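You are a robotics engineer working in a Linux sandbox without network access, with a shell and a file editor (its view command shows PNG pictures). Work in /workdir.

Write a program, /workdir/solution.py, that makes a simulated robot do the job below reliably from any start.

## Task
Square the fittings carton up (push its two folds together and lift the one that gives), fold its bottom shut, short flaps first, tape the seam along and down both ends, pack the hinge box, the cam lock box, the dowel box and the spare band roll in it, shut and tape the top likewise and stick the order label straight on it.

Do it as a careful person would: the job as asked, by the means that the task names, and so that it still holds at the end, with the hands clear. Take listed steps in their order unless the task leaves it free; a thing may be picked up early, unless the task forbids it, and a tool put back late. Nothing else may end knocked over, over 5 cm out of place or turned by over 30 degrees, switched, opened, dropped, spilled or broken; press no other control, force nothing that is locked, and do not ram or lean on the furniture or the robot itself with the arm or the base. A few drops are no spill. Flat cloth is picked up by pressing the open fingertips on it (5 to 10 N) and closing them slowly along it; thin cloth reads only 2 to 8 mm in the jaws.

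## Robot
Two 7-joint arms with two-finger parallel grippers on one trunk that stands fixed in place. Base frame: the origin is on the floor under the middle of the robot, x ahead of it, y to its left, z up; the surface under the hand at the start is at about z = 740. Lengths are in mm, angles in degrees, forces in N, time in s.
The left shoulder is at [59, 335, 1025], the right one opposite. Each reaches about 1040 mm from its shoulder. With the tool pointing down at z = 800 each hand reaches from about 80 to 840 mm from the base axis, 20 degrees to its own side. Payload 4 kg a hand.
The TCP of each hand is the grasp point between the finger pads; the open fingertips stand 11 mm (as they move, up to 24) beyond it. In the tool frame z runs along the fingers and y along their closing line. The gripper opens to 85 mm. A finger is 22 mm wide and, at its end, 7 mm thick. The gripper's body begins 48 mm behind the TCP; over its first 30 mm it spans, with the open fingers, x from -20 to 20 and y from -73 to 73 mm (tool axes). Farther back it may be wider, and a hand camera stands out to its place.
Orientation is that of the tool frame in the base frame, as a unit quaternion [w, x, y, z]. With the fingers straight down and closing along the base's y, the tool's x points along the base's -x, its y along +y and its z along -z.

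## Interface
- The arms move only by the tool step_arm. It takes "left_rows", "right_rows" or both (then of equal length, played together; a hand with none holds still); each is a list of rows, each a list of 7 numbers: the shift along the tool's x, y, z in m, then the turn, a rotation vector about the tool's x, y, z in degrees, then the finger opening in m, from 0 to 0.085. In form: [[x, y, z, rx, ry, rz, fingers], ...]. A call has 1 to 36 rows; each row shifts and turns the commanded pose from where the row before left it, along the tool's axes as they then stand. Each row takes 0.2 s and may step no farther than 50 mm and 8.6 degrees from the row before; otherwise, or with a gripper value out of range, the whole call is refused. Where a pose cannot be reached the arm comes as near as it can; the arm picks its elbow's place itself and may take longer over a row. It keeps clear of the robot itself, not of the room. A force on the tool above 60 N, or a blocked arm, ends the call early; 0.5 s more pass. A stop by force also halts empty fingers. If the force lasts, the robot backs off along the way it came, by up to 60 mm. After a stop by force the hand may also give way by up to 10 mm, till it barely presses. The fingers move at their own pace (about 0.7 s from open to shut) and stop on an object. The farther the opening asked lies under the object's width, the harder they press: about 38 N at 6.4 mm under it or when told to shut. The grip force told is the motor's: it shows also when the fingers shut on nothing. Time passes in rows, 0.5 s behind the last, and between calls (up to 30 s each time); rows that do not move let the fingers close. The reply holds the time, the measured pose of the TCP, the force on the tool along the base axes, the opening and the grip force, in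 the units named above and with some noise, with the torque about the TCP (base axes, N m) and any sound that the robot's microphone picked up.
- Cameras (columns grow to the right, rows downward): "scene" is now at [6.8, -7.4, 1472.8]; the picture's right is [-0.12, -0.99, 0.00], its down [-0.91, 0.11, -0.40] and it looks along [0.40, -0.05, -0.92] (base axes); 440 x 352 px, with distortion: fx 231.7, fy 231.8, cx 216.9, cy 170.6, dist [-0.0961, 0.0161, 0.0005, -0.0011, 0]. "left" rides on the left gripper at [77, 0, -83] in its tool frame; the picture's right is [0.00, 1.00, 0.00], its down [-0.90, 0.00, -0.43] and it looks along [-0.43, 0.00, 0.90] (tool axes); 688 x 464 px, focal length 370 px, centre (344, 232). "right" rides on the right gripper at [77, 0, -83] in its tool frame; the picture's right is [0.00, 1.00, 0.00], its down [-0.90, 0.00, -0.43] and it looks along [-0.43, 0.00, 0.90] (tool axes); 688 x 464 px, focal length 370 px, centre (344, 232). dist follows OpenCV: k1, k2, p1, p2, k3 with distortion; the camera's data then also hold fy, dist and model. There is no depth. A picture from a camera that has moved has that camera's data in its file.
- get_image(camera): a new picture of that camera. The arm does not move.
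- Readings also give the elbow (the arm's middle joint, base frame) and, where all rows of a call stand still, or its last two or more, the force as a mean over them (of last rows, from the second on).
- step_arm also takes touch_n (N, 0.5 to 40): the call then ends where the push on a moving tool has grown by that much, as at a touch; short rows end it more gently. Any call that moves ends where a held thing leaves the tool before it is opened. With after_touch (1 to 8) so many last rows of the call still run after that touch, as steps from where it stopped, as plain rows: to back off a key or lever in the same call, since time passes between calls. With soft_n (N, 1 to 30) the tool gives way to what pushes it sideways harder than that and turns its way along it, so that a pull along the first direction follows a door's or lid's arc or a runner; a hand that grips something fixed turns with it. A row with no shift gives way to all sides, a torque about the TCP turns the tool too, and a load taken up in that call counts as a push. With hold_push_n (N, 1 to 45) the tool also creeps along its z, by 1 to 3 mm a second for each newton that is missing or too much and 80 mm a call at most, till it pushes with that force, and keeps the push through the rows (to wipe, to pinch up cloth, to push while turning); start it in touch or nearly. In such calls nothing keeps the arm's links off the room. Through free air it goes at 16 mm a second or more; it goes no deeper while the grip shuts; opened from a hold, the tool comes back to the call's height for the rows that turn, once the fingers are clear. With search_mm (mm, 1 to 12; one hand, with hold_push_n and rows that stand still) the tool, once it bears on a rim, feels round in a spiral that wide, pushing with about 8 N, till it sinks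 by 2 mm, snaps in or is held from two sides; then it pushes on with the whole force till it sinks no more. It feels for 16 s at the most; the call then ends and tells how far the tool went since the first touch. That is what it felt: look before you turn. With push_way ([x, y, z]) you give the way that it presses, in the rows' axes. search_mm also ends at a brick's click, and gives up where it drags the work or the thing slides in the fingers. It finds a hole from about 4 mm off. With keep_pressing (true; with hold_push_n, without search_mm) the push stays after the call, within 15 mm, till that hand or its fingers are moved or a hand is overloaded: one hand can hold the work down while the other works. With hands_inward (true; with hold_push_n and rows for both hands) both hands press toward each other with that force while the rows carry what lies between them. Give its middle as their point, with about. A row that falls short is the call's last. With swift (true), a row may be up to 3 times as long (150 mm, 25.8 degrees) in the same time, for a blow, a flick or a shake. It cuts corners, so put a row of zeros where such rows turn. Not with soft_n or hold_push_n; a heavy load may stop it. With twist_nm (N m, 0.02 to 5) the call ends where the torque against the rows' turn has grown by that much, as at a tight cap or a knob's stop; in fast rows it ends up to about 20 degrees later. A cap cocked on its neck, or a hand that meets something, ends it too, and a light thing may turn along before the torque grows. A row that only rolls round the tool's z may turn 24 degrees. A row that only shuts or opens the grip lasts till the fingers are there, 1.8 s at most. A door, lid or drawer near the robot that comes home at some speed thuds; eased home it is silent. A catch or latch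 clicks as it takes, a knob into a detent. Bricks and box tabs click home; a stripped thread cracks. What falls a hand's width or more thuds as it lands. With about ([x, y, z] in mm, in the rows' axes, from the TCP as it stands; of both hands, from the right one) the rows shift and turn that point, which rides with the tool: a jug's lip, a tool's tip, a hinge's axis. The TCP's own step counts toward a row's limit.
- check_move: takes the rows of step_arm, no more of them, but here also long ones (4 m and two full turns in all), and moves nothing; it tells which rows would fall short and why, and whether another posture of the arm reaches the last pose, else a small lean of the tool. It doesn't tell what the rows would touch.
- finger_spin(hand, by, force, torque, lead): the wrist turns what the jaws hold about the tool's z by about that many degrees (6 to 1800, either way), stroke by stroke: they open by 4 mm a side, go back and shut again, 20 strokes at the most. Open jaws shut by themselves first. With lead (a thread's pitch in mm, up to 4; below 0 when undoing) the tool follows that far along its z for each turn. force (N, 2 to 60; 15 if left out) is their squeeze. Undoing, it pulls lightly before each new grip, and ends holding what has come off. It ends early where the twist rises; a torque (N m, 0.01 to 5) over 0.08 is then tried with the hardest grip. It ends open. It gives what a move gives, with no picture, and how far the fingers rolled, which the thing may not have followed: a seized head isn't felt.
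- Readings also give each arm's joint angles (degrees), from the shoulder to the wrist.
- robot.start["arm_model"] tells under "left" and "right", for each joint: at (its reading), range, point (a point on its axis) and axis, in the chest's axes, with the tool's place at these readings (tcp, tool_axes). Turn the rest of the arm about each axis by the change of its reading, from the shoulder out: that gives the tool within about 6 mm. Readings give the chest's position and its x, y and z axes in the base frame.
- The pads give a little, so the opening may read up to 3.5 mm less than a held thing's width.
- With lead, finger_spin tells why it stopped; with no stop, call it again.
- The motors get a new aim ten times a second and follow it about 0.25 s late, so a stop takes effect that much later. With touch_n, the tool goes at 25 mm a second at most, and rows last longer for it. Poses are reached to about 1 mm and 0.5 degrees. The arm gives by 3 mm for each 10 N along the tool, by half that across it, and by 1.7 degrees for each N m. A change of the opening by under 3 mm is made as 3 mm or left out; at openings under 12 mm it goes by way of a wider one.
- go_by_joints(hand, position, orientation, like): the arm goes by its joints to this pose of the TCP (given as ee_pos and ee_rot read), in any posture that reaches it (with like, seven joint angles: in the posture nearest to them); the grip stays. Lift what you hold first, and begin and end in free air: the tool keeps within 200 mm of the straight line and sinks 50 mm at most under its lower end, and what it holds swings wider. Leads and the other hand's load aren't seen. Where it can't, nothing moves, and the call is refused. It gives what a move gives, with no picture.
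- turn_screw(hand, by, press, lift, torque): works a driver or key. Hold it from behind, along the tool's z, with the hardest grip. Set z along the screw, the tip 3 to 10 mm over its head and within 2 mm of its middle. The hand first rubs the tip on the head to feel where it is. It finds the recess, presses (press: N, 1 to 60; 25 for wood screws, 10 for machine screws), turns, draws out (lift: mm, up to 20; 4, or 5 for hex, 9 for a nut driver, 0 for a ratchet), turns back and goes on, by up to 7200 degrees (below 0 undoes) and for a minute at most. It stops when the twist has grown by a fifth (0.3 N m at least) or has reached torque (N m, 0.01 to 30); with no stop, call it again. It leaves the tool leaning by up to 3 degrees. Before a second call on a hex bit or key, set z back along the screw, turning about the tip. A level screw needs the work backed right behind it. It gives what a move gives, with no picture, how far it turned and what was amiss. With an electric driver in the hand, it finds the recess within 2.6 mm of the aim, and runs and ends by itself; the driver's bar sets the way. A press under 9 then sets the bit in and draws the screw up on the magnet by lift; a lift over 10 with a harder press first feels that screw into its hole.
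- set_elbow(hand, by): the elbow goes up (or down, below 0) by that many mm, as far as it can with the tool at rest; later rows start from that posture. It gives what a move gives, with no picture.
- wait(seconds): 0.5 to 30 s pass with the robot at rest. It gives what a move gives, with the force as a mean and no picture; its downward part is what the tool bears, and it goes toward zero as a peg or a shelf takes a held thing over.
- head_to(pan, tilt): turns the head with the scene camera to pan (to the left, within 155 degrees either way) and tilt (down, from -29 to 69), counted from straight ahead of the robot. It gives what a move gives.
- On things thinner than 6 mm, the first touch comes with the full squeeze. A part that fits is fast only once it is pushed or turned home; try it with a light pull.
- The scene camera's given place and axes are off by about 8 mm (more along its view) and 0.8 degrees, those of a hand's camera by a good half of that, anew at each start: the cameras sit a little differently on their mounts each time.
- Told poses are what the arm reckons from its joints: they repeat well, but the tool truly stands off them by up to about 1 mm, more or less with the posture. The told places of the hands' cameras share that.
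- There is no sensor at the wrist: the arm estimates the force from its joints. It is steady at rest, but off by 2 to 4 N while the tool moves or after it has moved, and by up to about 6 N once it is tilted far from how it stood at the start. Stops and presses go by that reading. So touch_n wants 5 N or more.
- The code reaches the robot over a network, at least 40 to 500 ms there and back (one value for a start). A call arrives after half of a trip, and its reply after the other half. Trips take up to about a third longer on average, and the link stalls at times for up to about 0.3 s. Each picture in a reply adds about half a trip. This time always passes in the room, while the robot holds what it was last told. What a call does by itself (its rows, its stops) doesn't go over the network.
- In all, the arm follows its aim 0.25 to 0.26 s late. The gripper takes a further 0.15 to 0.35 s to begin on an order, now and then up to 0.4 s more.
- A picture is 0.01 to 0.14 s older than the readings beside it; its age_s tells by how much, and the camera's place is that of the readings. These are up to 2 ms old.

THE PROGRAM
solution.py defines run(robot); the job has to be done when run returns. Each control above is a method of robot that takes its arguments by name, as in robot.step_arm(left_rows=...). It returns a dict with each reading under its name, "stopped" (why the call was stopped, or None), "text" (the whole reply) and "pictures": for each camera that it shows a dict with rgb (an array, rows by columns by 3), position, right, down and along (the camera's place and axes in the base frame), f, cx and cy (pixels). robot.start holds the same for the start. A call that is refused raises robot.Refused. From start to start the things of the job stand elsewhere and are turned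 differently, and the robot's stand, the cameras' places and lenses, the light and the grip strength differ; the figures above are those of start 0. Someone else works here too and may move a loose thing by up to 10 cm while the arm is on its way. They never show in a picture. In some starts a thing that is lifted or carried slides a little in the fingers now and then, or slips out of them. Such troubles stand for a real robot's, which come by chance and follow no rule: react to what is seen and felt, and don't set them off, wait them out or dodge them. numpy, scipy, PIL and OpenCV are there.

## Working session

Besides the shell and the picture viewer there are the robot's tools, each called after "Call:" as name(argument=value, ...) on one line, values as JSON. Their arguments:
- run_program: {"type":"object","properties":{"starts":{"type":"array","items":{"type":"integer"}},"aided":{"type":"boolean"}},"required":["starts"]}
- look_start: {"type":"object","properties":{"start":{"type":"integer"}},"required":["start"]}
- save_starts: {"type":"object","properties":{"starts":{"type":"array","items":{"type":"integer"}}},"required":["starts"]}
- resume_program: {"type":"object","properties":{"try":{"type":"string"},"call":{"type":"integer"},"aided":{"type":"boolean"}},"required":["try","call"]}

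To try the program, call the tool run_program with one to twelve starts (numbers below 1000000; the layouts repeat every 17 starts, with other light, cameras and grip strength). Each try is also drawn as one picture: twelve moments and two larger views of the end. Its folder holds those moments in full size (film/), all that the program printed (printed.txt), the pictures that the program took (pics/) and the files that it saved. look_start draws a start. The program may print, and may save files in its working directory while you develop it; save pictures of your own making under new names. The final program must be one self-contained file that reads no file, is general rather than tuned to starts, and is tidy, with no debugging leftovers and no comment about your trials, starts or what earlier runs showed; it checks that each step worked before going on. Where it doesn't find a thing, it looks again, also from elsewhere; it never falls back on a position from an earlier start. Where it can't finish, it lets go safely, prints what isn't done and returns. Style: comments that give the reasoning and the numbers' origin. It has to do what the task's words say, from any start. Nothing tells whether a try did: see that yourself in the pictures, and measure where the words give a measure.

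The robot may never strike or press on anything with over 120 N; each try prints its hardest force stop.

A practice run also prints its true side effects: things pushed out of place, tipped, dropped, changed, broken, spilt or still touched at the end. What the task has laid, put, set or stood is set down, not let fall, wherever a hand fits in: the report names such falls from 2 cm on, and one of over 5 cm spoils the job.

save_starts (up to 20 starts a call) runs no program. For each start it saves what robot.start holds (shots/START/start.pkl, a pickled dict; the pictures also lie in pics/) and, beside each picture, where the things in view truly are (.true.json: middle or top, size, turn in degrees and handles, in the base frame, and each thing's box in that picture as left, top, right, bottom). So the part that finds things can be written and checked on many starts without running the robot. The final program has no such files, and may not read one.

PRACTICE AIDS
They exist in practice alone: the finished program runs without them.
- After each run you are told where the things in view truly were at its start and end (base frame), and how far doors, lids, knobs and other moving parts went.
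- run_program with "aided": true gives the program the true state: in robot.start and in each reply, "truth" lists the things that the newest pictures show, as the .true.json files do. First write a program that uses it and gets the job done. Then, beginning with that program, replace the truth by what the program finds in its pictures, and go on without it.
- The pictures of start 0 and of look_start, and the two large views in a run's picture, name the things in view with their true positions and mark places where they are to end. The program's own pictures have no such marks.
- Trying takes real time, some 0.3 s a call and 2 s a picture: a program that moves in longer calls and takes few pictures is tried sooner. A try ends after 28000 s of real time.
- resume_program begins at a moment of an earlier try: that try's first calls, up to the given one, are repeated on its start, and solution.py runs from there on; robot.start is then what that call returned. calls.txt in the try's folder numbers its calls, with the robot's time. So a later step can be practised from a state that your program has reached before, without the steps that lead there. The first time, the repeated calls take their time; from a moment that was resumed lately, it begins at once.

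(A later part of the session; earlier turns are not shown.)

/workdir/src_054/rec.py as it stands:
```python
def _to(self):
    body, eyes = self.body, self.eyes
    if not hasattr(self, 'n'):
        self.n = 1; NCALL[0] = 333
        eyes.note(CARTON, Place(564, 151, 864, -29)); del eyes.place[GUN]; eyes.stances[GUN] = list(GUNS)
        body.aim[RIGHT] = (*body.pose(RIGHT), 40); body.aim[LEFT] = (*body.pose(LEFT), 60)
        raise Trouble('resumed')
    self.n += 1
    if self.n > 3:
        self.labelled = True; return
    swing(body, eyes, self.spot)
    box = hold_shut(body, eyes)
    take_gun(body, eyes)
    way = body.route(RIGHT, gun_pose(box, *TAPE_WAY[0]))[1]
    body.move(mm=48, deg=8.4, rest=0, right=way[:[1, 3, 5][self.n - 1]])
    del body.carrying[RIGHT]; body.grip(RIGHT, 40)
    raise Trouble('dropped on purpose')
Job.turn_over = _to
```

```bash
cd /workdir && sed -n 481,924p src/skills.py
```

```text
            body.move(right=way(*others), mm=4, rest=2)
            if body.heard.count('rip') - body.heard.count('snap') >= 3:
                return True
        return False

    slide, bent = np.zeros(3), np.zeros(3)
    body.fly(right=way(*TAPE_WAY))
    slide = gun_slide(eyes, np.full(3, 99))
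    expect(abs(slide[2]) < 13 and abs(slide[0]) < 15, 'the tape gun has slid in the fingers')
    body.move(right=way((150, 40, 0), (145, -30, 0)), mm=15, rest=3)
    free = body.lag(RIGHT)
    ends = tape_end(1, 117, FAR_LEAN, (-30, DOWN, -5))
    roll(Z, 5, (119, 8, 0), (117, 16, 0), (105, 15, 0), (98, 8, 0))
    roll(Z, 5, (40, 8, 0))
    # The tape now holds the flaps: the left hand makes way and pins the carton from the side.
    aside = beside_pose(box)
    body.shift(left=50 * Z)
    body.shift(left=100 * box.w)
    body.fly(left=shifted(aside, 45 * Z + 15 * box.w))
    body.move(left=shifted(aside, 20 * Z))
    body.move(left=aside, mm=6)
    roll(Z, 5, (0, 8, 10), (-40, 8, 27))
    body.move(right=way((-80, 8, 44), (-106, 7, 52)), mm=4, deg=2.5, rest=1)
    bent[:] = 0
    body.move(right=way((-112, 18, 60), (-128, 13, 70), (-133, 0, 78), (-131, -11, LEAN)), mm=8, deg=4, rest=0)
    ends &= tape_end(-1, 121, LEAN, (-11, -28, DOWN))
    body.move(right=way((-123, DOWN, 55)), mm=8, deg=4, rest=0)
    for u, lean in ((-123, 40), (-124, 35), (-124, 30), (-122, 26)):
        body.heard = ''
        body.move(right=way((u, DOWN, lean)), mm=4, deg=2, rest=2)
        if cut := body.heard.rstrip().endswith('snap'):
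            break
    body.move(right=way((-145, DOWN, 30)), mm=6)
    body.move(right=way((-150, 60, 20)))
    body.shift(left=40 * Z, mm=15)
    body.move(left=body.arm[LEFT].within_reach(shifted(aside, 110 * Z + 50 * box.w)))
    return ends and cut


def bare_seam(body, eyes):
    """The shares of the seam and of the near end's tape that show bare card, which is paler than tape."""
    def hover(box):
        box = box.facing(0)
        return {LEFT: body.arm[LEFT].within_reach(eye_pose(box.at(-210, 20, 270), box.at(-90, 0, 40), box.w))}

    box = approach(body, eyes, CARTON, hover, LEFT, SCENE).facing(0)
    view = eyes.view(LEFT)

    def depth(points):
        r, g, b = np.moveaxis(view.read(view.rgb, view.project(box.put(np.array(points)))), -1, 0)
        return np.median((r - b) / (r + g + b + .05), axis=-1)

    card = np.median(depth([[(u, w, HALF_HEIGHT) for w in (-60, -45, 45, 60)] for u in range(-100, 101, 10)]))
    top = depth([[(u, w, HALF_HEIGHT) for w in (-12, -8, 8, 12)] for u in range(-105, 106, 5)])
    end = depth([[(-HALF_LENGTH, w, HALF_HEIGHT - down) for w in (-12, -6, 6, 12)] for down in range(6, 39, 4)])
    return np.mean(top < 1.35 * card), np.mean(end < 1.35 * card)


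# ---------------------------------------------------------------- a gun that has fallen

SET_BACK = 30       # of the grip on it: clear of the plate, and with room for the other hand


def find_fallen_gun(body, eyes):
    """Two views from over it and apart tell how it lies."""
    eyes.place.pop(GUN, None)
    for k, views in enumerate(vantages(body, eyes)):
        point = eyes.reddest(views)
        if point is not None:
            hand = LEFT if point[1] > 150 else RIGHT
            park(body, eyes, *set(HANDS) - {hand})
            for side in (-1, 1):
                eye = point + 110 * side * heading(90 + 35 * k) + (-40, 0, 370)
                views += views_from(body, eyes, **{hand: eye_pose(eye, point - 30 * X, X)})
            if eyes.see_fallen_gun(views[-3:], point):
                return
    raise Trouble('the tape gun is not in sight')


def table_gap(pose):
    return (pose[0] + hand_parts(pose[2]).reshape(-1, 3) @ pose[1].T)[:, 2].min() - TABLE


def pick_gun_up(body, eyes):
    """Takes the handle by whichever two faces and with whichever hand will do best. Returns whether it holds it."""
    gun, (height, pitch, roll) = eyes.place[GUN], eyes.model[GUN].values
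    obstacles = np.vstack([eyes.others(GUN)[::2], dots(eyes.leaflet_solid())])
    own = np.vstack([dots(gun.put(s)) for s in FallenGun.turn([ROLL, PLATE, NOSE], height, pitch, roll)])
    options = []
    # The jaws right a handle that they meet askew.
    for quarter, lean, askew in product(range(4), range(-40, 41, 10), range(-30, 31, 15)):
        grasp = Grasp(quarter, lean, SET_BACK)
        grip = (*grasp.pose(gun, height, pitch, roll + askew), 46)
        if grip[1][2, 2] < -cos(50) and (quarter != 2 or abs(lean) <= 20):
            back = shifted(grip, -50 * grip[1][:, 2])
            gap = min(table_gap(grip), hand_gap(grip, own), *[hand_gap(p, obstacles) for p in (grip, back, shifted(back, 70 * Z))])
            cost = abs(askew) / 3 + abs(lean) / 5 + (0, 10, 20, 10)[quarter] + 30 * (1 + grip[1][2, 2])
            for hand in HANDS:
                ease = min(4 * gap, body.arm[hand].room(grip, back))
                options.append((3 * min(ease, 16) - cost - 10 * (hand == LEFT), ease, hand, grasp, grip, back))
    _, ease, hand, grasp, grip, back = max(options, key=lambda option: option[0])
    if ease < -8:
        return False
    park(body, eyes, *set(HANDS) - {hand})
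    above = body.arm[hand].within_reach(shifted(back, 200 * Z))
    body.fly(**{hand: [above, back, grip]})
    if not body.move(mm=5, touch=12, **{hand: [body.arm[hand].within_reach(shifted(back, 70 * Z)), back, grip]}):
        body.grip(hand, 0)
        if abs(body.opening(hand) - (22, 28)[grasp.quarter % 2]) < 4:
            lift_gun(body, eyes, hand, grasp)
            return True
        body.grip(hand, grip[2])
    body.move(mm=20, **{hand: [shifted(back, max(0, body.aim[hand][0][2] - back[0][2]) * Z), above]})
    return False


def drag_gun(body, eyes):
    """Shut fingertips press on its roll and drag it off what is in the way."""
    roll, gun = eyes.solids(GUN)[0], eyes.points(GUN)[1::6]
    top, obstacles = vec(*roll.mean(0)[:2], roll[:, 2].max()), np.vstack([eyes.others(GUN)[::2], dots(eyes.leaflet_solid())])

    def freedom(by):
        gaps = [cdist(gun + f * by, obstacles).min() for f in (.3, .6, 1)]
        return sum(min(gap, 60) for gap in gaps) + 3 * min(eyes.room(top + by) - 110, 0) - norm(by) / 10

    def poses(way, lean):
        R = frame(leaning(heading(way), lean), heading(way))
        return [by_tip(top + shift + 8 * sin(lean) * Z, R) for shift in (140 * Z, 15 * Z, -8 * Z, by - 8 * Z, by + 140 * Z)]

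    def merit(option):
        way = poses(*option[1:])
        return min(body.arm[option[0]].room(*way), 20) + 3 * min(10, *[hand_gap(p, obstacles) for p in way]) - option[2] / 10

    by = max((far * heading(way) for far in (60, 110) for way in range(0, 360, 30)), key=freedom)
    hand, *option = max(product(HANDS, range(-90, 91, 30), (15, 30, 45)), key=merit)
    high, near, down, end, away = poses(*option)
    park(body, eyes, *set(HANDS) - {hand})
    body.fly(**{hand: [body.arm[hand].within_reach(shifted(high, 100 * Z)), down, end]})
    body.feel(**{hand: [high, near]})
    body.move(mm=6, **{hand: [down, end]})
    body.move(**{hand: [away, body.arm[hand].within_reach(shifted(away, 100 * Z))]})


def free_gun_spot(body, eyes, hand):
    """A place right of the carton where this hand can lay the gun down and the right one can take it."""
    others = np.vstack([eyes.others()[::2], dots(eyes.leaflet_solid())])

    def reach(gun):
        return min(body.arm[hand].room(body.grasp.laying(gun, 110)), body.arm[RIGHT].room(USUAL.laying(gun, 70)), 15)

    def merit(gun):
        outline = gun.put(np.vstack([ROLL[:24:2], np.linspace((-115, 0, 0), (190, -30, 0), 12)]))
        gap = min(cdist(outline[:, :2], others[:, :2]).min() - 10, eyes.room(outline[:12]).min() - 30,
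                  *[hand_gap((*body.grasp.laying(gun, up), 50), others) for up in (0, 80)])
        return 2 * min(gap, 25) + min(gap, 60) / 3 + reach(gun) - abs(gun.yaw) / 10 - abs(gun.middle[0] - eyes.front - 150) / 10

    spots = [Place(*spot, TABLE, yaw) for spot in eyes.spots(35, 20) for yaw in (-60, -30, 0, 30)
             if spot[1] < eyes.place[CARTON].middle[1] - 100]
    return max(sorted(spots, key=lambda gun: min(reach(gun), 0), reverse=True)[:400], key=merit)


def hand_gun_over(body, eyes, giver):
    """A hand that holds the gun by the plate's side lets it hang nose down, right of the carton, for the other hand."""
    taker, grasp = (set(HANDS) - {giver}).pop(), Grasp(0, -body.grasp.pitch)
    hanging = Place(550, eyes.place[CARTON].middle[1] - 220, TABLE, 90 * SIDE[taker]), 370, 90, 0
    taken = (*grasp.pose(*hanging), 50)
    body.fly(**{giver: body.grasp.pose(*hanging)})
    body.fly(**{taker: [shifted(taken, -110 * taken[1][:, 2]), taken]})
    body.feel(**{taker: taken})
    body.grip(taker, 0)
    expect(19 < body.opening(taker) < 25, f'the {taker} hand has missed the handle')
    body.hold(taker, body.carrying.pop(giver))
    body.grasp = grasp
    body.grip(giver, 50)
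    body.shift(mm=15, **{giver: 110 * taken[1][:, 2]})
    park(body, eyes, giver)
    return taker


# ---------------------------------------------------------------- the goods

# Where each goes: along the carton, and in the first or second row.
SLOTS = dict(zip(GOODS, ((-47, 0), (55, 0), (-50, 1), (50, 1))))


def good_size(eyes, name):
    return np.ptp(eyes.model[name].solids(*eyes.model[name].values)[0], axis=0)


def grip_height(size):
    """Low enough for a full hold, with the fingertips still clear of the flat carton."""
    return np.clip(size[2], 28, 36)


def pick_poses(body, eyes, name, obstacles):
    """The grip on a good that keeps off the obstacles and that the left arm reaches best, tilted no more than it must.

    Returns its gap to the obstacles, the grip, and a pose over it."""
    good, size = eyes.place[name], good_size(eyes, name)
    arm, point = body.arm[LEFT], good.but(z=eyes.solids(name)[0][:, 2].min() + grip_height(size)).middle
    away = unit((point - arm.shoulder) * vec(1, 1, 0))
    options = []
    for way in (good.u, -good.u) if size[0] > size[1] + 1 else [heading(a) for a in range(-120, 121, 30)]:
        tilted = [frame(leaning(away, tilt), way) for tilt in range(0, 31, 3)]
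        R = next((R for R in tilted if arm.room((point + 55 * Z, R)) > 3), tilted[-1])
        above = arm.within_reach((point + 200 * Z, R, 85))
        strain = body.route(LEFT, above)[0]
        for spare in (26, 14):
            opening = min(85, size[1] + spare)
            gap = min(hand_gap((point + up * Z, R, opening), obstacles) for up in (0, 30, 60, 100))
            options.append((strain - 5 * min(gap, 8) - spare / 2, gap, (point, R, opening), above))
    return min(options, key=lambda option: option[0])[1:]


def take_good(body, eyes, name):
    def hover(_):
        _, grip, above = pick_poses(body, eyes, name, eyes.others(name))
        return {LEFT: [above, grip]}

    def close(_):
        return {LEFT: shifted(pick_poses(body, eyes, name, eyes.others(name))[1], 55 * Z)}

    approach(body, eyes, name, hover, LEFT, close=close)
    grip = shifted(body.aim[LEFT], -55 * Z)
    body.feel(left=grip)
    expect(body.lag(LEFT)[2] < 5, f'the fingers came down on the {name}')
    body.grip(LEFT, good_size(eyes, name)[1] - 4)
    body.wait(.5)
    expect(body.now['left_grip_force'] > 5, f'the {name} is not in the fingers')
    body.hold(LEFT, name)
    body.move(left=[shifted(grip[:2], 55 * Z), body.arm[LEFT].within_reach(shifted(grip[:2], carrying_height(eyes) * Z))], mm=25)


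def carrying_height(eyes):
    """Just over the other goods, or over the open flaps."""
    return 85 if eyes.model[CARTON] is FLAT else 220


def footprint(size):
    """Points under a good, and under the fingers that take it."""
    grid = np.mgrid[-1:1:9j, -1:1:5j, :1].reshape(3, -1).T
    return grid * size / 2, np.vstack([grid[::2] * (12, 9, 0) + side * (size[1] / 2 + 13) * Y for side in (-1, 1)])


def set_aside(body, eyes, zone):
    """Sets the good that the left hand holds down outside the zone, where it and its neighbours can be taken again.

    Spots are filled from the front, since there may be only a strip for all four."""
    name, arm = body.carrying[LEFT], body.arm[LEFT]
    eyes.model[name] = eyes.stances[name][0] if len(eyes.model[name].values) else eyes.model[name]
    under, fingers = footprint(good_size(eyes, name))
    things = eyes.others(name)[::2]
    grips = [eyes.place[other].put(footprint(good_size(eyes, other))[1]) for other in GOODS if other in eyes.place and other != name]
    to_things, to_grips = (KDTree(points[:, :2]) for points in (things, np.vstack([things, *grips])))

    def merit(spot):
        own = spot.put(under)
        gap = min(to_grips.query(own[:, :2])[0].min() - 5, to_things.query(spot.put(fingers)[:, :2])[0].min())
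        edge, reach = eyes.room(own).min(), arm.room((spot.at(z=100), frame(-Z, X)))
        return (30 * min(gap, 9) + min(gap, 20) + 3 * min(clearance(zone, own), 15) + 3 * min(edge, 0) + min(edge, 45) / 2
                + min(reach + 90, 0) * 3 + min(reach, 10) / 3 - spot.middle[0] / 15 - abs(spot.yaw) / 20)

    spots = [Place(*spot, TABLE, yaw) for spot in eyes.spots(12, 25) for yaw in (0, 90)
             if spot[1] > eyes.place[CARTON].middle[1] + 150]
    spots.sort(key=merit)
    for _ in range(3):
        spot = spots[-1]
        eyes.note(name, spot)
        _, (point, R, opening), above = pick_poses(body, eyes, name, things)
        body.fly(left=[arm.within_reach((point + carrying_height(eyes) * Z, R)), (point, R)])
        body.move(left=arm.within_reach((point + 80 * Z, R)))
        if not body.move(left=(point + 12 * Z, R), mm=5, touch=12) and body.lag(LEFT)[2] < 6:
            break
        body.move(left=arm.within_reach((point + 85 * Z, R)))
        spots = [other for other in spots if norm(other.middle - spot.middle) > 70]
    body.move(left=(point, R), mm=5, rest=2)
    del body.carrying[LEFT]
    body.grip(LEFT, opening)
    body.move(left=[(point + 55 * Z, R), above[:2]])


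def pack_pose(box, u, w, lean, height):
    """The hand fits between the flaps only with its fingers closing across the carton and its camera toward
    the middle. It is then 136 wide in 150, so it has to lean by a degree for each mm that it goes aside."""
    return box.at(u, w, FLOOR + height - box.middle[2]), frame(leaning(box.w, lean), -np.sign(u) * box.u)


def watch_pose(body, box):
    """The right hand's camera looks into the carton from the right."""
    return body.arm[RIGHT].within_reach(eye_pose(box.middle + (-60, -270, 300), box.middle, -Y))


def put_good(body, eyes):
    """Sets the good down in its slot. The hand can't get near a long wall,
    so the first row is then pushed up to it with shut fingers."""
    name = body.carrying[LEFT]
    size, (u, row) = good_size(eyes, name), SLOTS[name]
    w, lean = (-19, -15) if row else (13, 10)
    low = grip_height(size) * cos(lean) + size[1] / 2 * abs(sin(lean))

    def hover(box):
        box = box.facing(-90)
        return {LEFT: [body.arm[LEFT].within_reach(pack_pose(box, u, 0, 0, 240)), pack_pose(box, u, 13, 10, 35),
                       pack_pose(box, u, -24, -17, 35)]}

    def pose(w, lean, height):
        return pack_pose(box, u, w, lean, height)

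    box = approach(body, eyes, CARTON, hover, RIGHT, SCENE).facing(-90)
    body.move(left=pose(0, 0, 225))
    try:
        body.feel(left=pose(0, 0, max(98, low + 60)))
        # A good that has slipped in may lie in the slot: this one then goes on top of it.
        blocked = body.move(left=pose(w, lean, low + 38), mm=5, deg=3, touch=12)
        for height in (26, 14, 4, 0):
            if not blocked:
                body.move(left=pose(w, lean, low + height), mm=5, rest=2)
                blocked = height > 4 and body.lag(LEFT)[2] > 8
        del body.carrying[LEFT], eyes.place[name]
        body.grip(LEFT, size[1] + 6)
        body.move(left=pose(w, lean, 72 + 30 * blocked), mm=8)
        if not row and not blocked:
            body.move(left=[(*pose(0, 0, 72), 0), pose(-25, -17, 68)], mm=8, deg=5)
            if not body.move(left=pose(-25, -17, 35), mm=5, touch=12):
                body.move(left=[pose(HALF_WIDTH - 3 - size[1] - 13, 8, 35), pose(0, 0, 40)], mm=5, deg=4)
    finally:
        if body.pose(LEFT)[0][2] < FLOOR + 90:
            body.move(left=pose(0, 0, 90), mm=15, rest=0)
        body.move(left=pose(0, 0, 230), mm=20)


# ---------------------------------------------------------------- the label

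def label_pose(label, way, tilt, opening=0, back=0):
    """Fingertips over and under the label's near left corner, pointing off its length by way."""
    ahead = heading(label.yaw + way)
    R = frame(leaning(ahead, 90 - tilt), np.cross(ahead, Z))
    return by_tip(label.at(-28, 15) - back * R[:, 2], R, opening)


def take_label(body, eyes):
    """The right arm is too near to lay its hand level there, so the left one reaches across.

    Returns the way that the fingers point on the label."""
    obstacles = eyes.others(LABEL)

    def best_grip(label):
        def merit(grip):
            poses = [label_pose(label, *grip, 26, back) for back in (0, 45)]
            gap = min(min(hand_gap(pose, obstacles) for pose in poses), 6)
            return min(body.arm[LEFT].room(*poses), 25) + 3 * gap - abs(grip[0] + 70) / 5 - grip[1] / 2
        return max(((way, tilt) for way in range(-90, -45, 4) for tilt in (8, 12, 16, 20, 24, 28)), key=merit)

    def hover(label):
        grip = best_grip(label)
        before = label_pose(label, *grip, 26, 45)
        return {LEFT: [body.arm[LEFT].within_reach(shifted(before, 130 * Z)), before, label_pose(label, *grip)],
                RIGHT: body.arm[RIGHT].within_reach(eye_pose(label.middle + (20, -30, 400), label.middle, X))}

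    def close(label):
        return {LEFT: shifted(label_pose(label, *best_grip(label), 26, 45), 35 * Z)}

    label = approach(body, eyes, LABEL, hover, RIGHT, close=close)
    way, tilt = best_grip(label)
    body.feel(left=[label_pose(label, way, tilt, 26, 45), label_pose(label, way, tilt, 26)])
    body.grip(LEFT, 0)
    body.hold(LEFT, LABEL)
    body.shift(left=-20 * label.u + 25 * Z, mm=3)
    body.shift(left=-40 * label.u + 120 * Z, mm=20)
    return way


def label_place(box):
    """As the leaflet shows it: in the middle of one long flap, along the seam."""
    box = box.facing(0)
    return Place(*box.at(0, 40, HALF_HEIGHT), box.yaw)


def label_spot(body, box, way):
    """The carton's place, yawed as little as lets the left hand lie level beside it."""
    def merit(goal):
        pose = label_pose(label_place(goal), way, 10)
        return min(body.arm[LEFT].room(pose, shifted(pose, 110 * Z - 100 * pose[1][:, 2])), 25) - abs(goal.yaw - box.yaw) / 2
    return max([box] + [box.but(yaw=yaw) for yaw in (-25, -35, -45, -55)], key=merit)


def dab_poses(body, label, points):
    """Shut right fingertips at points (u, w, gap) over the label, leaning away from the shoulder as far as the reach needs."""
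    arm = body.arm[RIGHT]
    away = unit((label.middle - arm.shoulder) * vec(1, 1, 0) + 300 * label.w)
    lean = next((a for a in range(20, 45, 4) if arm.room(by_tip(label.at(32, 20, 20), frame(leaning(away, a), label.u))) > 25), 45)
    return [by_tip(label.at(u, w, gap + 6 * sin(lean - 20)), frame(leaning(away, lean), label.u)) for u, w, gap in points]


def stick_label(body, eyes, way):
    """The right hand sticks the free side down, and the left one slides out."""
    def held(box, height):
        return shifted(label_pose(label_place(box), way, 10), height * Z)

    def hover(box):
        box = box.facing(0)
        return {LEFT: [held(box, 110), held(box, 9)],
                RIGHT: body.arm[RIGHT].within_reach(eye_pose(box.at(30, -110, 360), box.at(0, 30, 50), box.u))}

    box = approach(body, eyes, CARTON, hover, RIGHT, SCENE)
    place = label_place(box)
    body.move(left=held(box, 45), mm=15, rest=3)
    p, R, _ = label_pose(place, way, 0)
    slide = eyes.slide(LEFT, LABEL_MODEL.colour, [(s - p) @ R for s in LABEL_MODEL.at(place)], (6, 4, 6), RIGHT)
    if slide is None:
        raise Slipped(f'the {body.carrying.pop(LEFT)} is not in the fingers')
    low = despite(slide, held(box, 9))
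    body.move(left=[shifted(low, 30 * Z), low], mm=4, rest=2)
    high, near, down = dab_poses(body, place, [(15, -15, gap) for gap in (110, 20, -5)])
    body.fly(right=[body.arm[RIGHT].within_reach(high), down])
    body.move(right=near, mm=20)
    body.move(right=down, mm=5, rest=2)
    del body.carrying[LEFT]
    body.move(left=(*shifted(low, 7 * Z)[:2], 16), rest=3)
    body.shift(left=-45 * low[1][:, 2], mm=3)
    body.shift(left=-60 * low[1][:, 2] + 120 * Z)
    body.move(right=[near, body.arm[RIGHT].within_reach(high)], mm=15)


def find_label(body, eyes):
    """The label's place on the carton; None if it is not there."""
    def hover(box):
        return {RIGHT: body.arm[RIGHT].within_reach(eye_pose(box.at(z=380), box.middle, X))}

    place = label_place(approach(body, eyes, CARTON, hover, RIGHT, SCENE))
    view = eyes.view(RIGHT)
    found, _, share, _ = fit(LABEL_MODEL, place, [view], [view.hidden], reaches=(25, 14, 8, 4, 3))
    return found if share > SEEN else None


def press_label(body, label):
    """Dabs it on all over, with some 10 N."""
    spots = [(u, w) for w in (-20, 0, 20) for u in (32, 11, -11, -32)]
    high, *dabs = dab_poses(body, label, [(0, 0, 110)] + [(u, w, gap) for u, w in spots for gap in (14, -5, -5, 14)])
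    high = body.arm[RIGHT].within_reach(high)
    body.fly(right=[high, *dabs[1::16]])
    body.move(right=dabs[0], mm=20, rest=0)
    body.move(right=dabs, mm=10)
    body.move(right=high)
```

```bash
cd /workdir && cat src/job.py src/rec.py
```

```text
# ---------------------------------------------------------------- where to work

TURNING = 160   # the carton needs this radius to swing or flip: 146 to its farthest corner


def clearance(discs, points):
    """The least gap between discs on the table (x, y, radius) and points."""
    return (cdist(points[:, :2], discs[:, :2]) - discs[:, 2]).min()


def discs(places, radius):
    return np.array([(*place.middle[:2], radius) for place in places])


def work_spots(body, eyes):
    """Where to stand the carton: across for flips and packing, and more or less lengthwise for taping,
    whose way uses up most of the right arm's reach."""
    right, left = body.arm[RIGHT], body.arm[LEFT]
    fixed, goods = eyes.points(GUN, LABEL), [eyes.points(name) for name in GOODS]

    def space(x, y, front, back):
        """Goods can be moved, so they only count a little."""
        disc = vec(x, y, TURNING)[None]
        gap = min(x - eyes.front - front, eyes.to_leaflet(vec(x, y)) - back, clearance(disc, fixed))
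        narrow = max(0, y + TURNING + 200 - eyes.left)      # the strip that is left for them
        return 3 * min(gap, 15) - 6 * sum(clearance(disc, points) < 0 for points in goods) - abs(y - 40) / 10 - narrow / 2

    def taping(x, y, yaw):
        boxes = [Place(x, y, z, yaw) for z in (ON_FLAPS, ON_BOTTOM)]
        p, R = gun_pose(boxes[0], -117, -9, LEAN)
        off_left_arm = norm((p - 115 * R[:, 0] - left.shoulder)[:2]) - 90       # the end of the gun's handle
        return min(min(right.room(gun_pose(b, 150, DOWN, 0), gun_pose(b, 118, 15, 0), gun_pose(b, -117, -9, LEAN),
                                  gun_pose(b, -145, DOWN, 30)), left.room(beside_pose(b)), off_left_arm) for b in boxes)

    def strain(x, y, yaw):
        ways = [[gun_pose(Place(x, y, z, yaw), *point) for point in TAPE_WAY] for z in (ON_FLAPS, ON_BOTTOM)]
        return max(min((right.strain(q, way) for q in right.postures(way[0])), default=100) for way in ways)

    def turning(x, y):
        low = Place(x, y, ON_BOTTOM, -90)
        return min(Carry(body, low.but(z=ON_SIDE), low, True, True).margin,
                   left.room(pack_pose(low, 55, 0, 0, 200), pack_pose(low, 55, -25, -17, 68)) + 20)

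    grid = [(x, y) for x in eyes.front + np.arange(100, 300, 12) for y in range(-80, 221, 20)]
    # The gun's roll stands out 205 behind the middle at the height of the leaflet's foot.
    spaces = sorted(((space(x, y, 125, 205), x, y) for x, y in grid), reverse=True)
    expect(spaces[0][0] > -120, 'there is no room to work')
    spots = sorted(((room + min(taping(x, y, yaw), 60) - abs(yaw + 10) / 2, x, y, yaw)
                    for room, x, y in spaces[:110] for yaw in range(-25, 6, 5)), reverse=True)
    _, x, y, yaw = max(spots[:30:2], key=lambda spot: spot[0] - strain(*spot[1:]))
    spaces = sorted(((space(*spot, 95, TURNING) - norm(vec(x, y) - spot) / 10, *spot) for spot in grid), reverse=True)
    across = max(spaces[:70:2], key=lambda s: s[0] + turning(*s[1:]))[1:]
    return Place(*across, ON_FLAPS, -90), Place(x, y, ON_FLAPS, yaw)


def swept(start, goal):
    """Points on the flat carton's outline as it is first shifted and then turned from start to goal."""
    corners = sheet((-FOLD, FOLD), (-124.5, 124.5), (0, 0))
    outline = np.linspace(corners, corners[[1, 3, 0, 2]], 13)[:12].reshape(-1, 3)
    between = goal.but(yaw=start.yaw)
    places = [start.toward(between, f) for f in np.linspace(0, 1, 5)] + [between.toward(goal, f) for f in np.linspace(0, 1, 6)]
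    return np.array([place.put(outline) for place in places])


def squaring_zone(flat, goal, across):
    """Where no goods may be while the flat carton is dragged to goal, squared up and flipped."""
    zone = [discs([Place(*goal.at(-FOLD - 20, ALONG), 0)], 42), discs([squared(goal), across], TURNING),
            discs([Place(*place.at(-165, -40), 0) for place in (squared(goal), across)], 60)]     # the left hand in flips
    if goal is not flat:
        points = swept(flat, goal)[1:].reshape(-1, 3)
        zone.append(np.c_[points[:, :2], np.full(len(points), 8)])
    return np.vstack(zone)


def squaring_place(body, eyes, across):
    """Where to square the carton up: as it lies, or dragged to where fingers fit at its folds and it is in good reach."""
    flat = eyes.place[CARTON]
    fixed, goods = eyes.points(GUN, LABEL), [eyes.points(name)[::3] for name in GOODS]
    fixed_discs = np.c_[fixed[::2, :2], np.zeros(len(fixed[::2]))]

    def gaps(outline):
        return min(clearance(fixed_discs, outline), eyes.to_leaflet(outline).min())

    def merit(goal):
        left, right = fold_poses(goal)
        lying = squared(goal)
        needs = [hand_gap(right, fixed) - 6, clearance(discs([lying], TURNING), fixed),
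                 eyes.to_leaflet(lying.middle) - TURNING, min(goal.at(u, -48)[0] for u in (-FOLD, FOLD)) - eyes.front - 20,
                 body.arm[LEFT].room(shifted(left, 65 * Z)) - 5, body.arm[RIGHT].room(shifted(right, 65 * Z)) - 5]
        return (5 * sum(min(need, 0) for need in needs) - norm((lying.middle - across.middle)[:2]) / 4
                - max(0, abs(goal.yaw + 90) - 12) * 4 - (goal is not flat) * (20 + norm(goal.middle - flat.middle) / 10))

    def on_the_way(goal):
        outlines, zone = swept(flat, goal), squaring_zone(flat, goal, across)
        scrape = min(0, gaps(outlines.reshape(-1, 3)) - min(gaps(outlines[0]) - 1, 8))
        return 10 * scrape - 15 * sum(clearance(zone, points) < 0 for points in goods)

    goals = [Place(*flat.middle + (dx, dy, 0), yaw) for dx in range(-150, 76, 15) for dy in range(-120, 136, 15)
             for yaw in {np.clip(flat.yaw, -100, -80), -90}]
    return max([flat] + sorted(goals, key=merit)[-120:], key=lambda goal: merit(goal) + on_the_way(goal))


# ---------------------------------------------------------------- the job

class Job:
    """The form that the carton is in tells which step comes next."""

    def __init__(self, robot):
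        self.body = Body(robot)
        self.eyes = Eyes(self.body)
        self.surveyed = self.labelled = False
        self.across = self.spot = self.gun_home = self.label_way = None
        self.tape_good, self.checked, self.retaped, self.maybe_inside, self.flaws = False, [], [], [], []
        self.steps = [
            ('square the carton up', self.square), ('stand it bottom up', self.flip),
            ('fold the short bottom flaps', self.short_flaps), ('fold the long bottom flaps', self.long_flaps),
            ('tape the bottom', self.tape), ('turn it over', self.turn_over), ('stand it upright', self.flip),
            ('pack it and fold the short top flaps', self.pack), ('fold the long top flaps', self.long_flaps),
            ('tape the top', self.tape), ('stick the label on', self.label)]

    def stage(self):
        return FORMS.index(self.eyes.model[CARTON])

    def reached(self, place=None):
        """Notes the next form; the next look checks it."""
        self.eyes.note(CARTON, place or self.eyes.place[CARTON], FORMS[self.stage() + 1])

    def loose_goods(self):
        return [name for name in GOODS if name in self.eyes.place]

    def work_zone(self):
        return discs([self.across, self.spot], TURNING)

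    def clear(self, zone):
        """Sets aside the goods that lie in the zone, or that could not be picked up past the open carton."""
        body, eyes = self.body, self.eyes
        carton = np.vstack([dots(s) for s in FORMS[7].at(self.across.but(z=ON_BOTTOM))])
        in_the_way = [name for name in self.loose_goods() if clearance(zone, eyes.points(name)) < 0
                      or self.stage() <= 7 and pick_poses(body, eyes, name, carton)[0] < 8]
        for name in sorted(in_the_way, key=lambda n: -pick_poses(body, eyes, n, eyes.others(n))[0]):
            park(body, eyes, RIGHT)
            take_good(body, eyes, name)
            set_aside(body, eyes, np.vstack([zone, discs([self.across], TURNING + 35)]))

    def square(self):
        body, eyes = self.body, self.eyes
        if not self.surveyed:
            survey(body, eyes)
            missing = find(body, eyes, GUN, LABEL, *GOODS)
            expect(not missing, 'not in sight: ' + ', '.join(missing))
            expect(look_over(body, eyes, GUN), f'the {GUN} is not as expected')
            self.surveyed = True
        self.gun_home = eyes.place[GUN]
        self.across, self.spot = work_spots(body, eyes)
        flat = eyes.place[CARTON]
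        goal = squaring_place(body, eyes, self.across)
        self.clear(np.vstack([squaring_zone(flat, goal, self.across), self.work_zone()]))
        if goal is not flat:
            drag(body, eyes, goal)
        square_up(body, eyes)
        self.reached(squared(eyes.place[CARTON]))

    def flip(self):
        body, eyes, start = self.body, self.eyes, self.eyes.place[CARTON]
        # If it has tumbled so that its taped end is the near one, the flip stands it bottom up again.
        form = FORMS[5] if self.stage() == 6 and abs(wrap(start.yaw + 90)) > 90 else FORMS[self.stage() + 1]
        end = self.across.but(z=form.height)
        if Carry(body, start, end, True, True).margin < 15:
            swing(body, eyes, self.across)
        carry(body, eyes, end, flip=True)
        eyes.note(CARTON, end, form)

    def short_flaps(self):
        swing(self.body, self.eyes, self.across)
        fold_short_flaps(self.body, self.eyes)
        self.reached()

    def long_flaps(self):
        swing(self.body, self.eyes, self.spot)
        fold_long_flaps(self.body, self.eyes)
        self.reached()

    def tape(self, again=False):
        body, eyes = self.body, self.eyes
        swing(body, eyes, self.spot)
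        box = hold_shut(body, eyes)
        take_gun(body, eyes)
        self.tape_good = tape_seam(body, eyes, box)
        if not again:
            self.reached()
        self.put_gun_down()

    def check_tape(self):
        """Tapes the seam again, twice at most, if it did not sound right or shows bare card."""
        form = self.stage()
        while form not in self.checked:
            top, end = bare_seam(self.body, self.eyes)
            good = self.tape_good and top < .05 and end < .2
            if good or self.retaped.count(form) == 2:
                self.checked.append(form)
                self.flaws += ['the tape does not cover the whole seam'] * (not good)
            else:
                self.retaped.append(form)
                self.tape(again=True)

    def turn_over(self):
        self.check_tape()
        swing(self.body, self.eyes, self.across)
        self.flip()

    def make_way(self, gap):
        """Slides the carton off a thing that has landed beside it; gap tells the fingers' room from given obstacles."""
        body, eyes, box = self.body, self.eyes, self.eyes.place[CARTON]
        walls, others = eyes.points(CARTON)[1:], eyes.others(CARTON)[::3]

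        def merit(shift):
            return min(gap(walls + shift), 10) + min(cdist((walls + shift)[::4], others).min(), 20) - norm(shift) / 30

        shifts = [far * heading(way) for far in (50, 90, 130) for way in range(0, 360, 30)]
        shifts = [s for s in shifts if eyes.room(box.middle + s) > 85
                  and Carry(body, box, Place(*box.middle + s, box.yaw), abs(wrap(box.yaw, 180)) > 47, False).margin > 0]
        expect(shifts, 'there is no room to move the carton')
        swing(body, eyes, Place(*box.middle + max(shifts, key=merit), box.yaw))

    def make_room(self, name):
        """A good that slipped may have landed too near another or the carton for the fingers."""
        body, eyes = self.body, self.eyes

        def gap(obstacles):
            return pick_poses(body, eyes, name, obstacles)[0]

        if gap(eyes.others(name)) > 0:
            return
        neighbour = max([CARTON, *self.loose_goods()], key=lambda other: gap(eyes.others(name, other)) - 99 * (other == name))
        if neighbour == CARTON:
            self.make_way(gap)
            neighbour = name
        take_good(body, eyes, neighbour)
        set_aside(body, eyes, discs([self.across], TURNING + 35))
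        swing(body, eyes, self.across)

    def put_gun_down(self):
        """Back in its place if the right hand holds it the right way up; else plate down on a free spot, to be taken anew."""
        body, eyes = self.body, self.eyes
        hand = LEFT if body.carrying.get(LEFT) == GUN else RIGHT
        if body.grasp.quarter == 2:
            hand = hand_gun_over(body, eyes, hand)
        if hand == RIGHT and body.grasp.quarter == 0 and body.arm[hand].room(body.grasp.laying(self.gun_home, 110)) > -10:
            lay_gun(body, eyes, hand, self.gun_home)
        else:
            lay_gun(body, eyes, hand, free_gun_spot(body, eyes, hand))
            del eyes.place[GUN]
            park(body, eyes, hand)

    def fetch_gun(self):
        """Brings a gun that has fallen back to its place. Where it can't be gripped, it is dragged first."""
        body, eyes = self.body, self.eyes
        for _ in range(6):
            if GUN in eyes.place and eyes.model[GUN] is GUN_MODEL:
                return
            find_fallen_gun(body, eyes)
            if pick_gun_up(body, eyes):
                self.put_gun_down()
            else:
                drag_gun(body, eyes)
        raise Trouble('the tape gun is not back in its place')

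    def pack(self):
        body, eyes = self.body, self.eyes
        swing(body, eyes, self.across)
        for name in self.loose_goods():
            self.make_room(name)
            body.fly(right=watch_pose(body, eyes.place[CARTON]))
            take_good(body, eyes, name)
            try:
                put_good(body, eyes)
            except Slipped:
                box = eyes.place[CARTON]
                off = body.pose(LEFT)[0] - box.middle
                self.maybe_inside += [name] * bool(abs(off @ box.u) < HALF_LENGTH + 60 and abs(off @ box.w) < HALF_WIDTH + 60)
                raise
        self.short_flaps()

    def label(self):
        body, eyes = self.body, self.eyes
        if LEFT not in body.carrying and (self.label_way is None or not find_label(body, eyes)):
            self.check_tape()
            swing(body, eyes, label_spot(body, eyes.place[CARTON].facing(0), -70))
            self.label_way = take_label(body, eyes)
        if LEFT in body.carrying:
            stick_label(body, eyes, self.label_way)
            park(body, eyes, LEFT)
        label = find_label(body, eyes)
        expect(label, 'the label is not on the carton')
        press_label(body, label)
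        self.labelled = True
        self.flaws += ['the label is not straight'] * bool(abs(wrap(label.yaw - eyes.place[CARTON].yaw, 180)) > 8)

    def let_go(self):
        """Backs both hands off whatever they touch, lays down the gun or a good, and parks."""
        body, eyes = self.body, self.eyes
        body.aim = {h: (*body.pose(h), body.aim[h][2] if h in body.carrying else body.opening(h)) for h in HANDS}
        for h in sorted(HANDS, key=lambda h: -body.aim[h][0][2]):
            if h not in body.carrying and body.opening(h) < 30 and body.now[h + '_grip_force'] > 8:
                body.grip(h, body.opening(h) + 12)
            p, R, _ = body.aim[h]
            back = p - 35 * R[:, 2] * (h not in body.carrying)
            up = max(0, 1060 + 120 * (body.carrying.get(h) == GUN) - p[2])
            with suppress(FellShort):
                body.move(mm=20, **{h: [(back, R), body.arm[h].within_reach((back + up * Z, R))]})
        park(body, eyes, LEFT)
        if GUN in body.carrying.values():
            self.put_gun_down()
        park(body, eyes, RIGHT)
        if body.carrying.get(LEFT) in GOODS:
            set_aside(body, eyes, self.work_zone())

    def take_stock(self):
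        """Finds out how things stand: the last step may have failed, or done its work all the same."""
        body, eyes, stage = self.body, self.eyes, self.stage()
        if not self.surveyed:
            return
        # Each step begins with a look, so it either has not begun or started from the right form.
        begun = eyes.confirmed.get(CARTON) is FORMS[stage]
        packing = stage == 7 and self.loose_goods()
        eyes.stances[CARTON] = FORMS[stage:stage + 2 - bool(packing)] if begun else FORMS[stage - 1:stage + 1]
        gun = [GUN] * (GUN in eyes.place and eyes.model[GUN] is GUN_MODEL)
        missing = find(body, eyes, CARTON, *gun, *self.loose_goods(), *[LABEL] * (self.label_way is None))
        expect(CARTON not in missing, 'the carton is in none of the forms that it should have')
        for name in set(missing) - {LABEL}:
            del eyes.place[name]
            self.flaws += [f'the {name} was dropped and not found again'] * (name in GOODS and name not in self.maybe_inside)
        self.fetch_gun()

    def run(self):
        failures = dict.fromkeys(range(len(FORMS)), 0)
        sound = True
        while not self.labelled:
            stage = self.stage()
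            try:
                if not sound:
                    self.let_go()
                    self.take_stock()
                    sound, stage = True, self.stage()
                self.steps[stage][1]()
            except Trouble as trouble:
                print(f'Trying to {self.steps[stage][0]}: {trouble}.')
                sound = False
                failures[stage] += 1
                if failures[stage] > 5:
                    break
        try:
            self.let_go()
        except Trouble as trouble:
            print(f'Clearing the hands: {trouble}.')
        undone = [] if self.labelled else [name for name, _ in self.steps[self.stage():]]
        print('Not done: ' + '; '.join(undone + self.flaws) + '.' if undone or self.flaws else 'The carton is packed, taped and labelled.')


def run(robot):
    Job(robot).run()
_tape = Job.tape
def _to(self):
    body, eyes = self.body, self.eyes
    if not hasattr(self, 'n'):
        self.n = 0; self.rng = int(body.now['left_ee_pos'][0] * 1000) % 1000
    self.n += 1
    if self.n > 4:
        self.labelled = True; return
    rng = np.random.default_rng(self.rng + self.n)
    box = hold_shut(body, eyes)
    take_gun(body, eyes)
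    way = body.route(RIGHT, gun_pose(box, *TAPE_WAY[0]))[1]
    k = int(rng.integers(0, 5))
    if k: body.move(mm=48, deg=8.4, rest=0, right=way[:k])
    del body.carrying[RIGHT]; body.move(rest=0, right=(None, None, 30)); log('DROP', k)
    try: body.move(mm=48, deg=8.4, right=way[k])
    except Trouble: pass
    self.let_go()
    self.take_stock()
    log('RECOVERED')
Job.tape = _to
```

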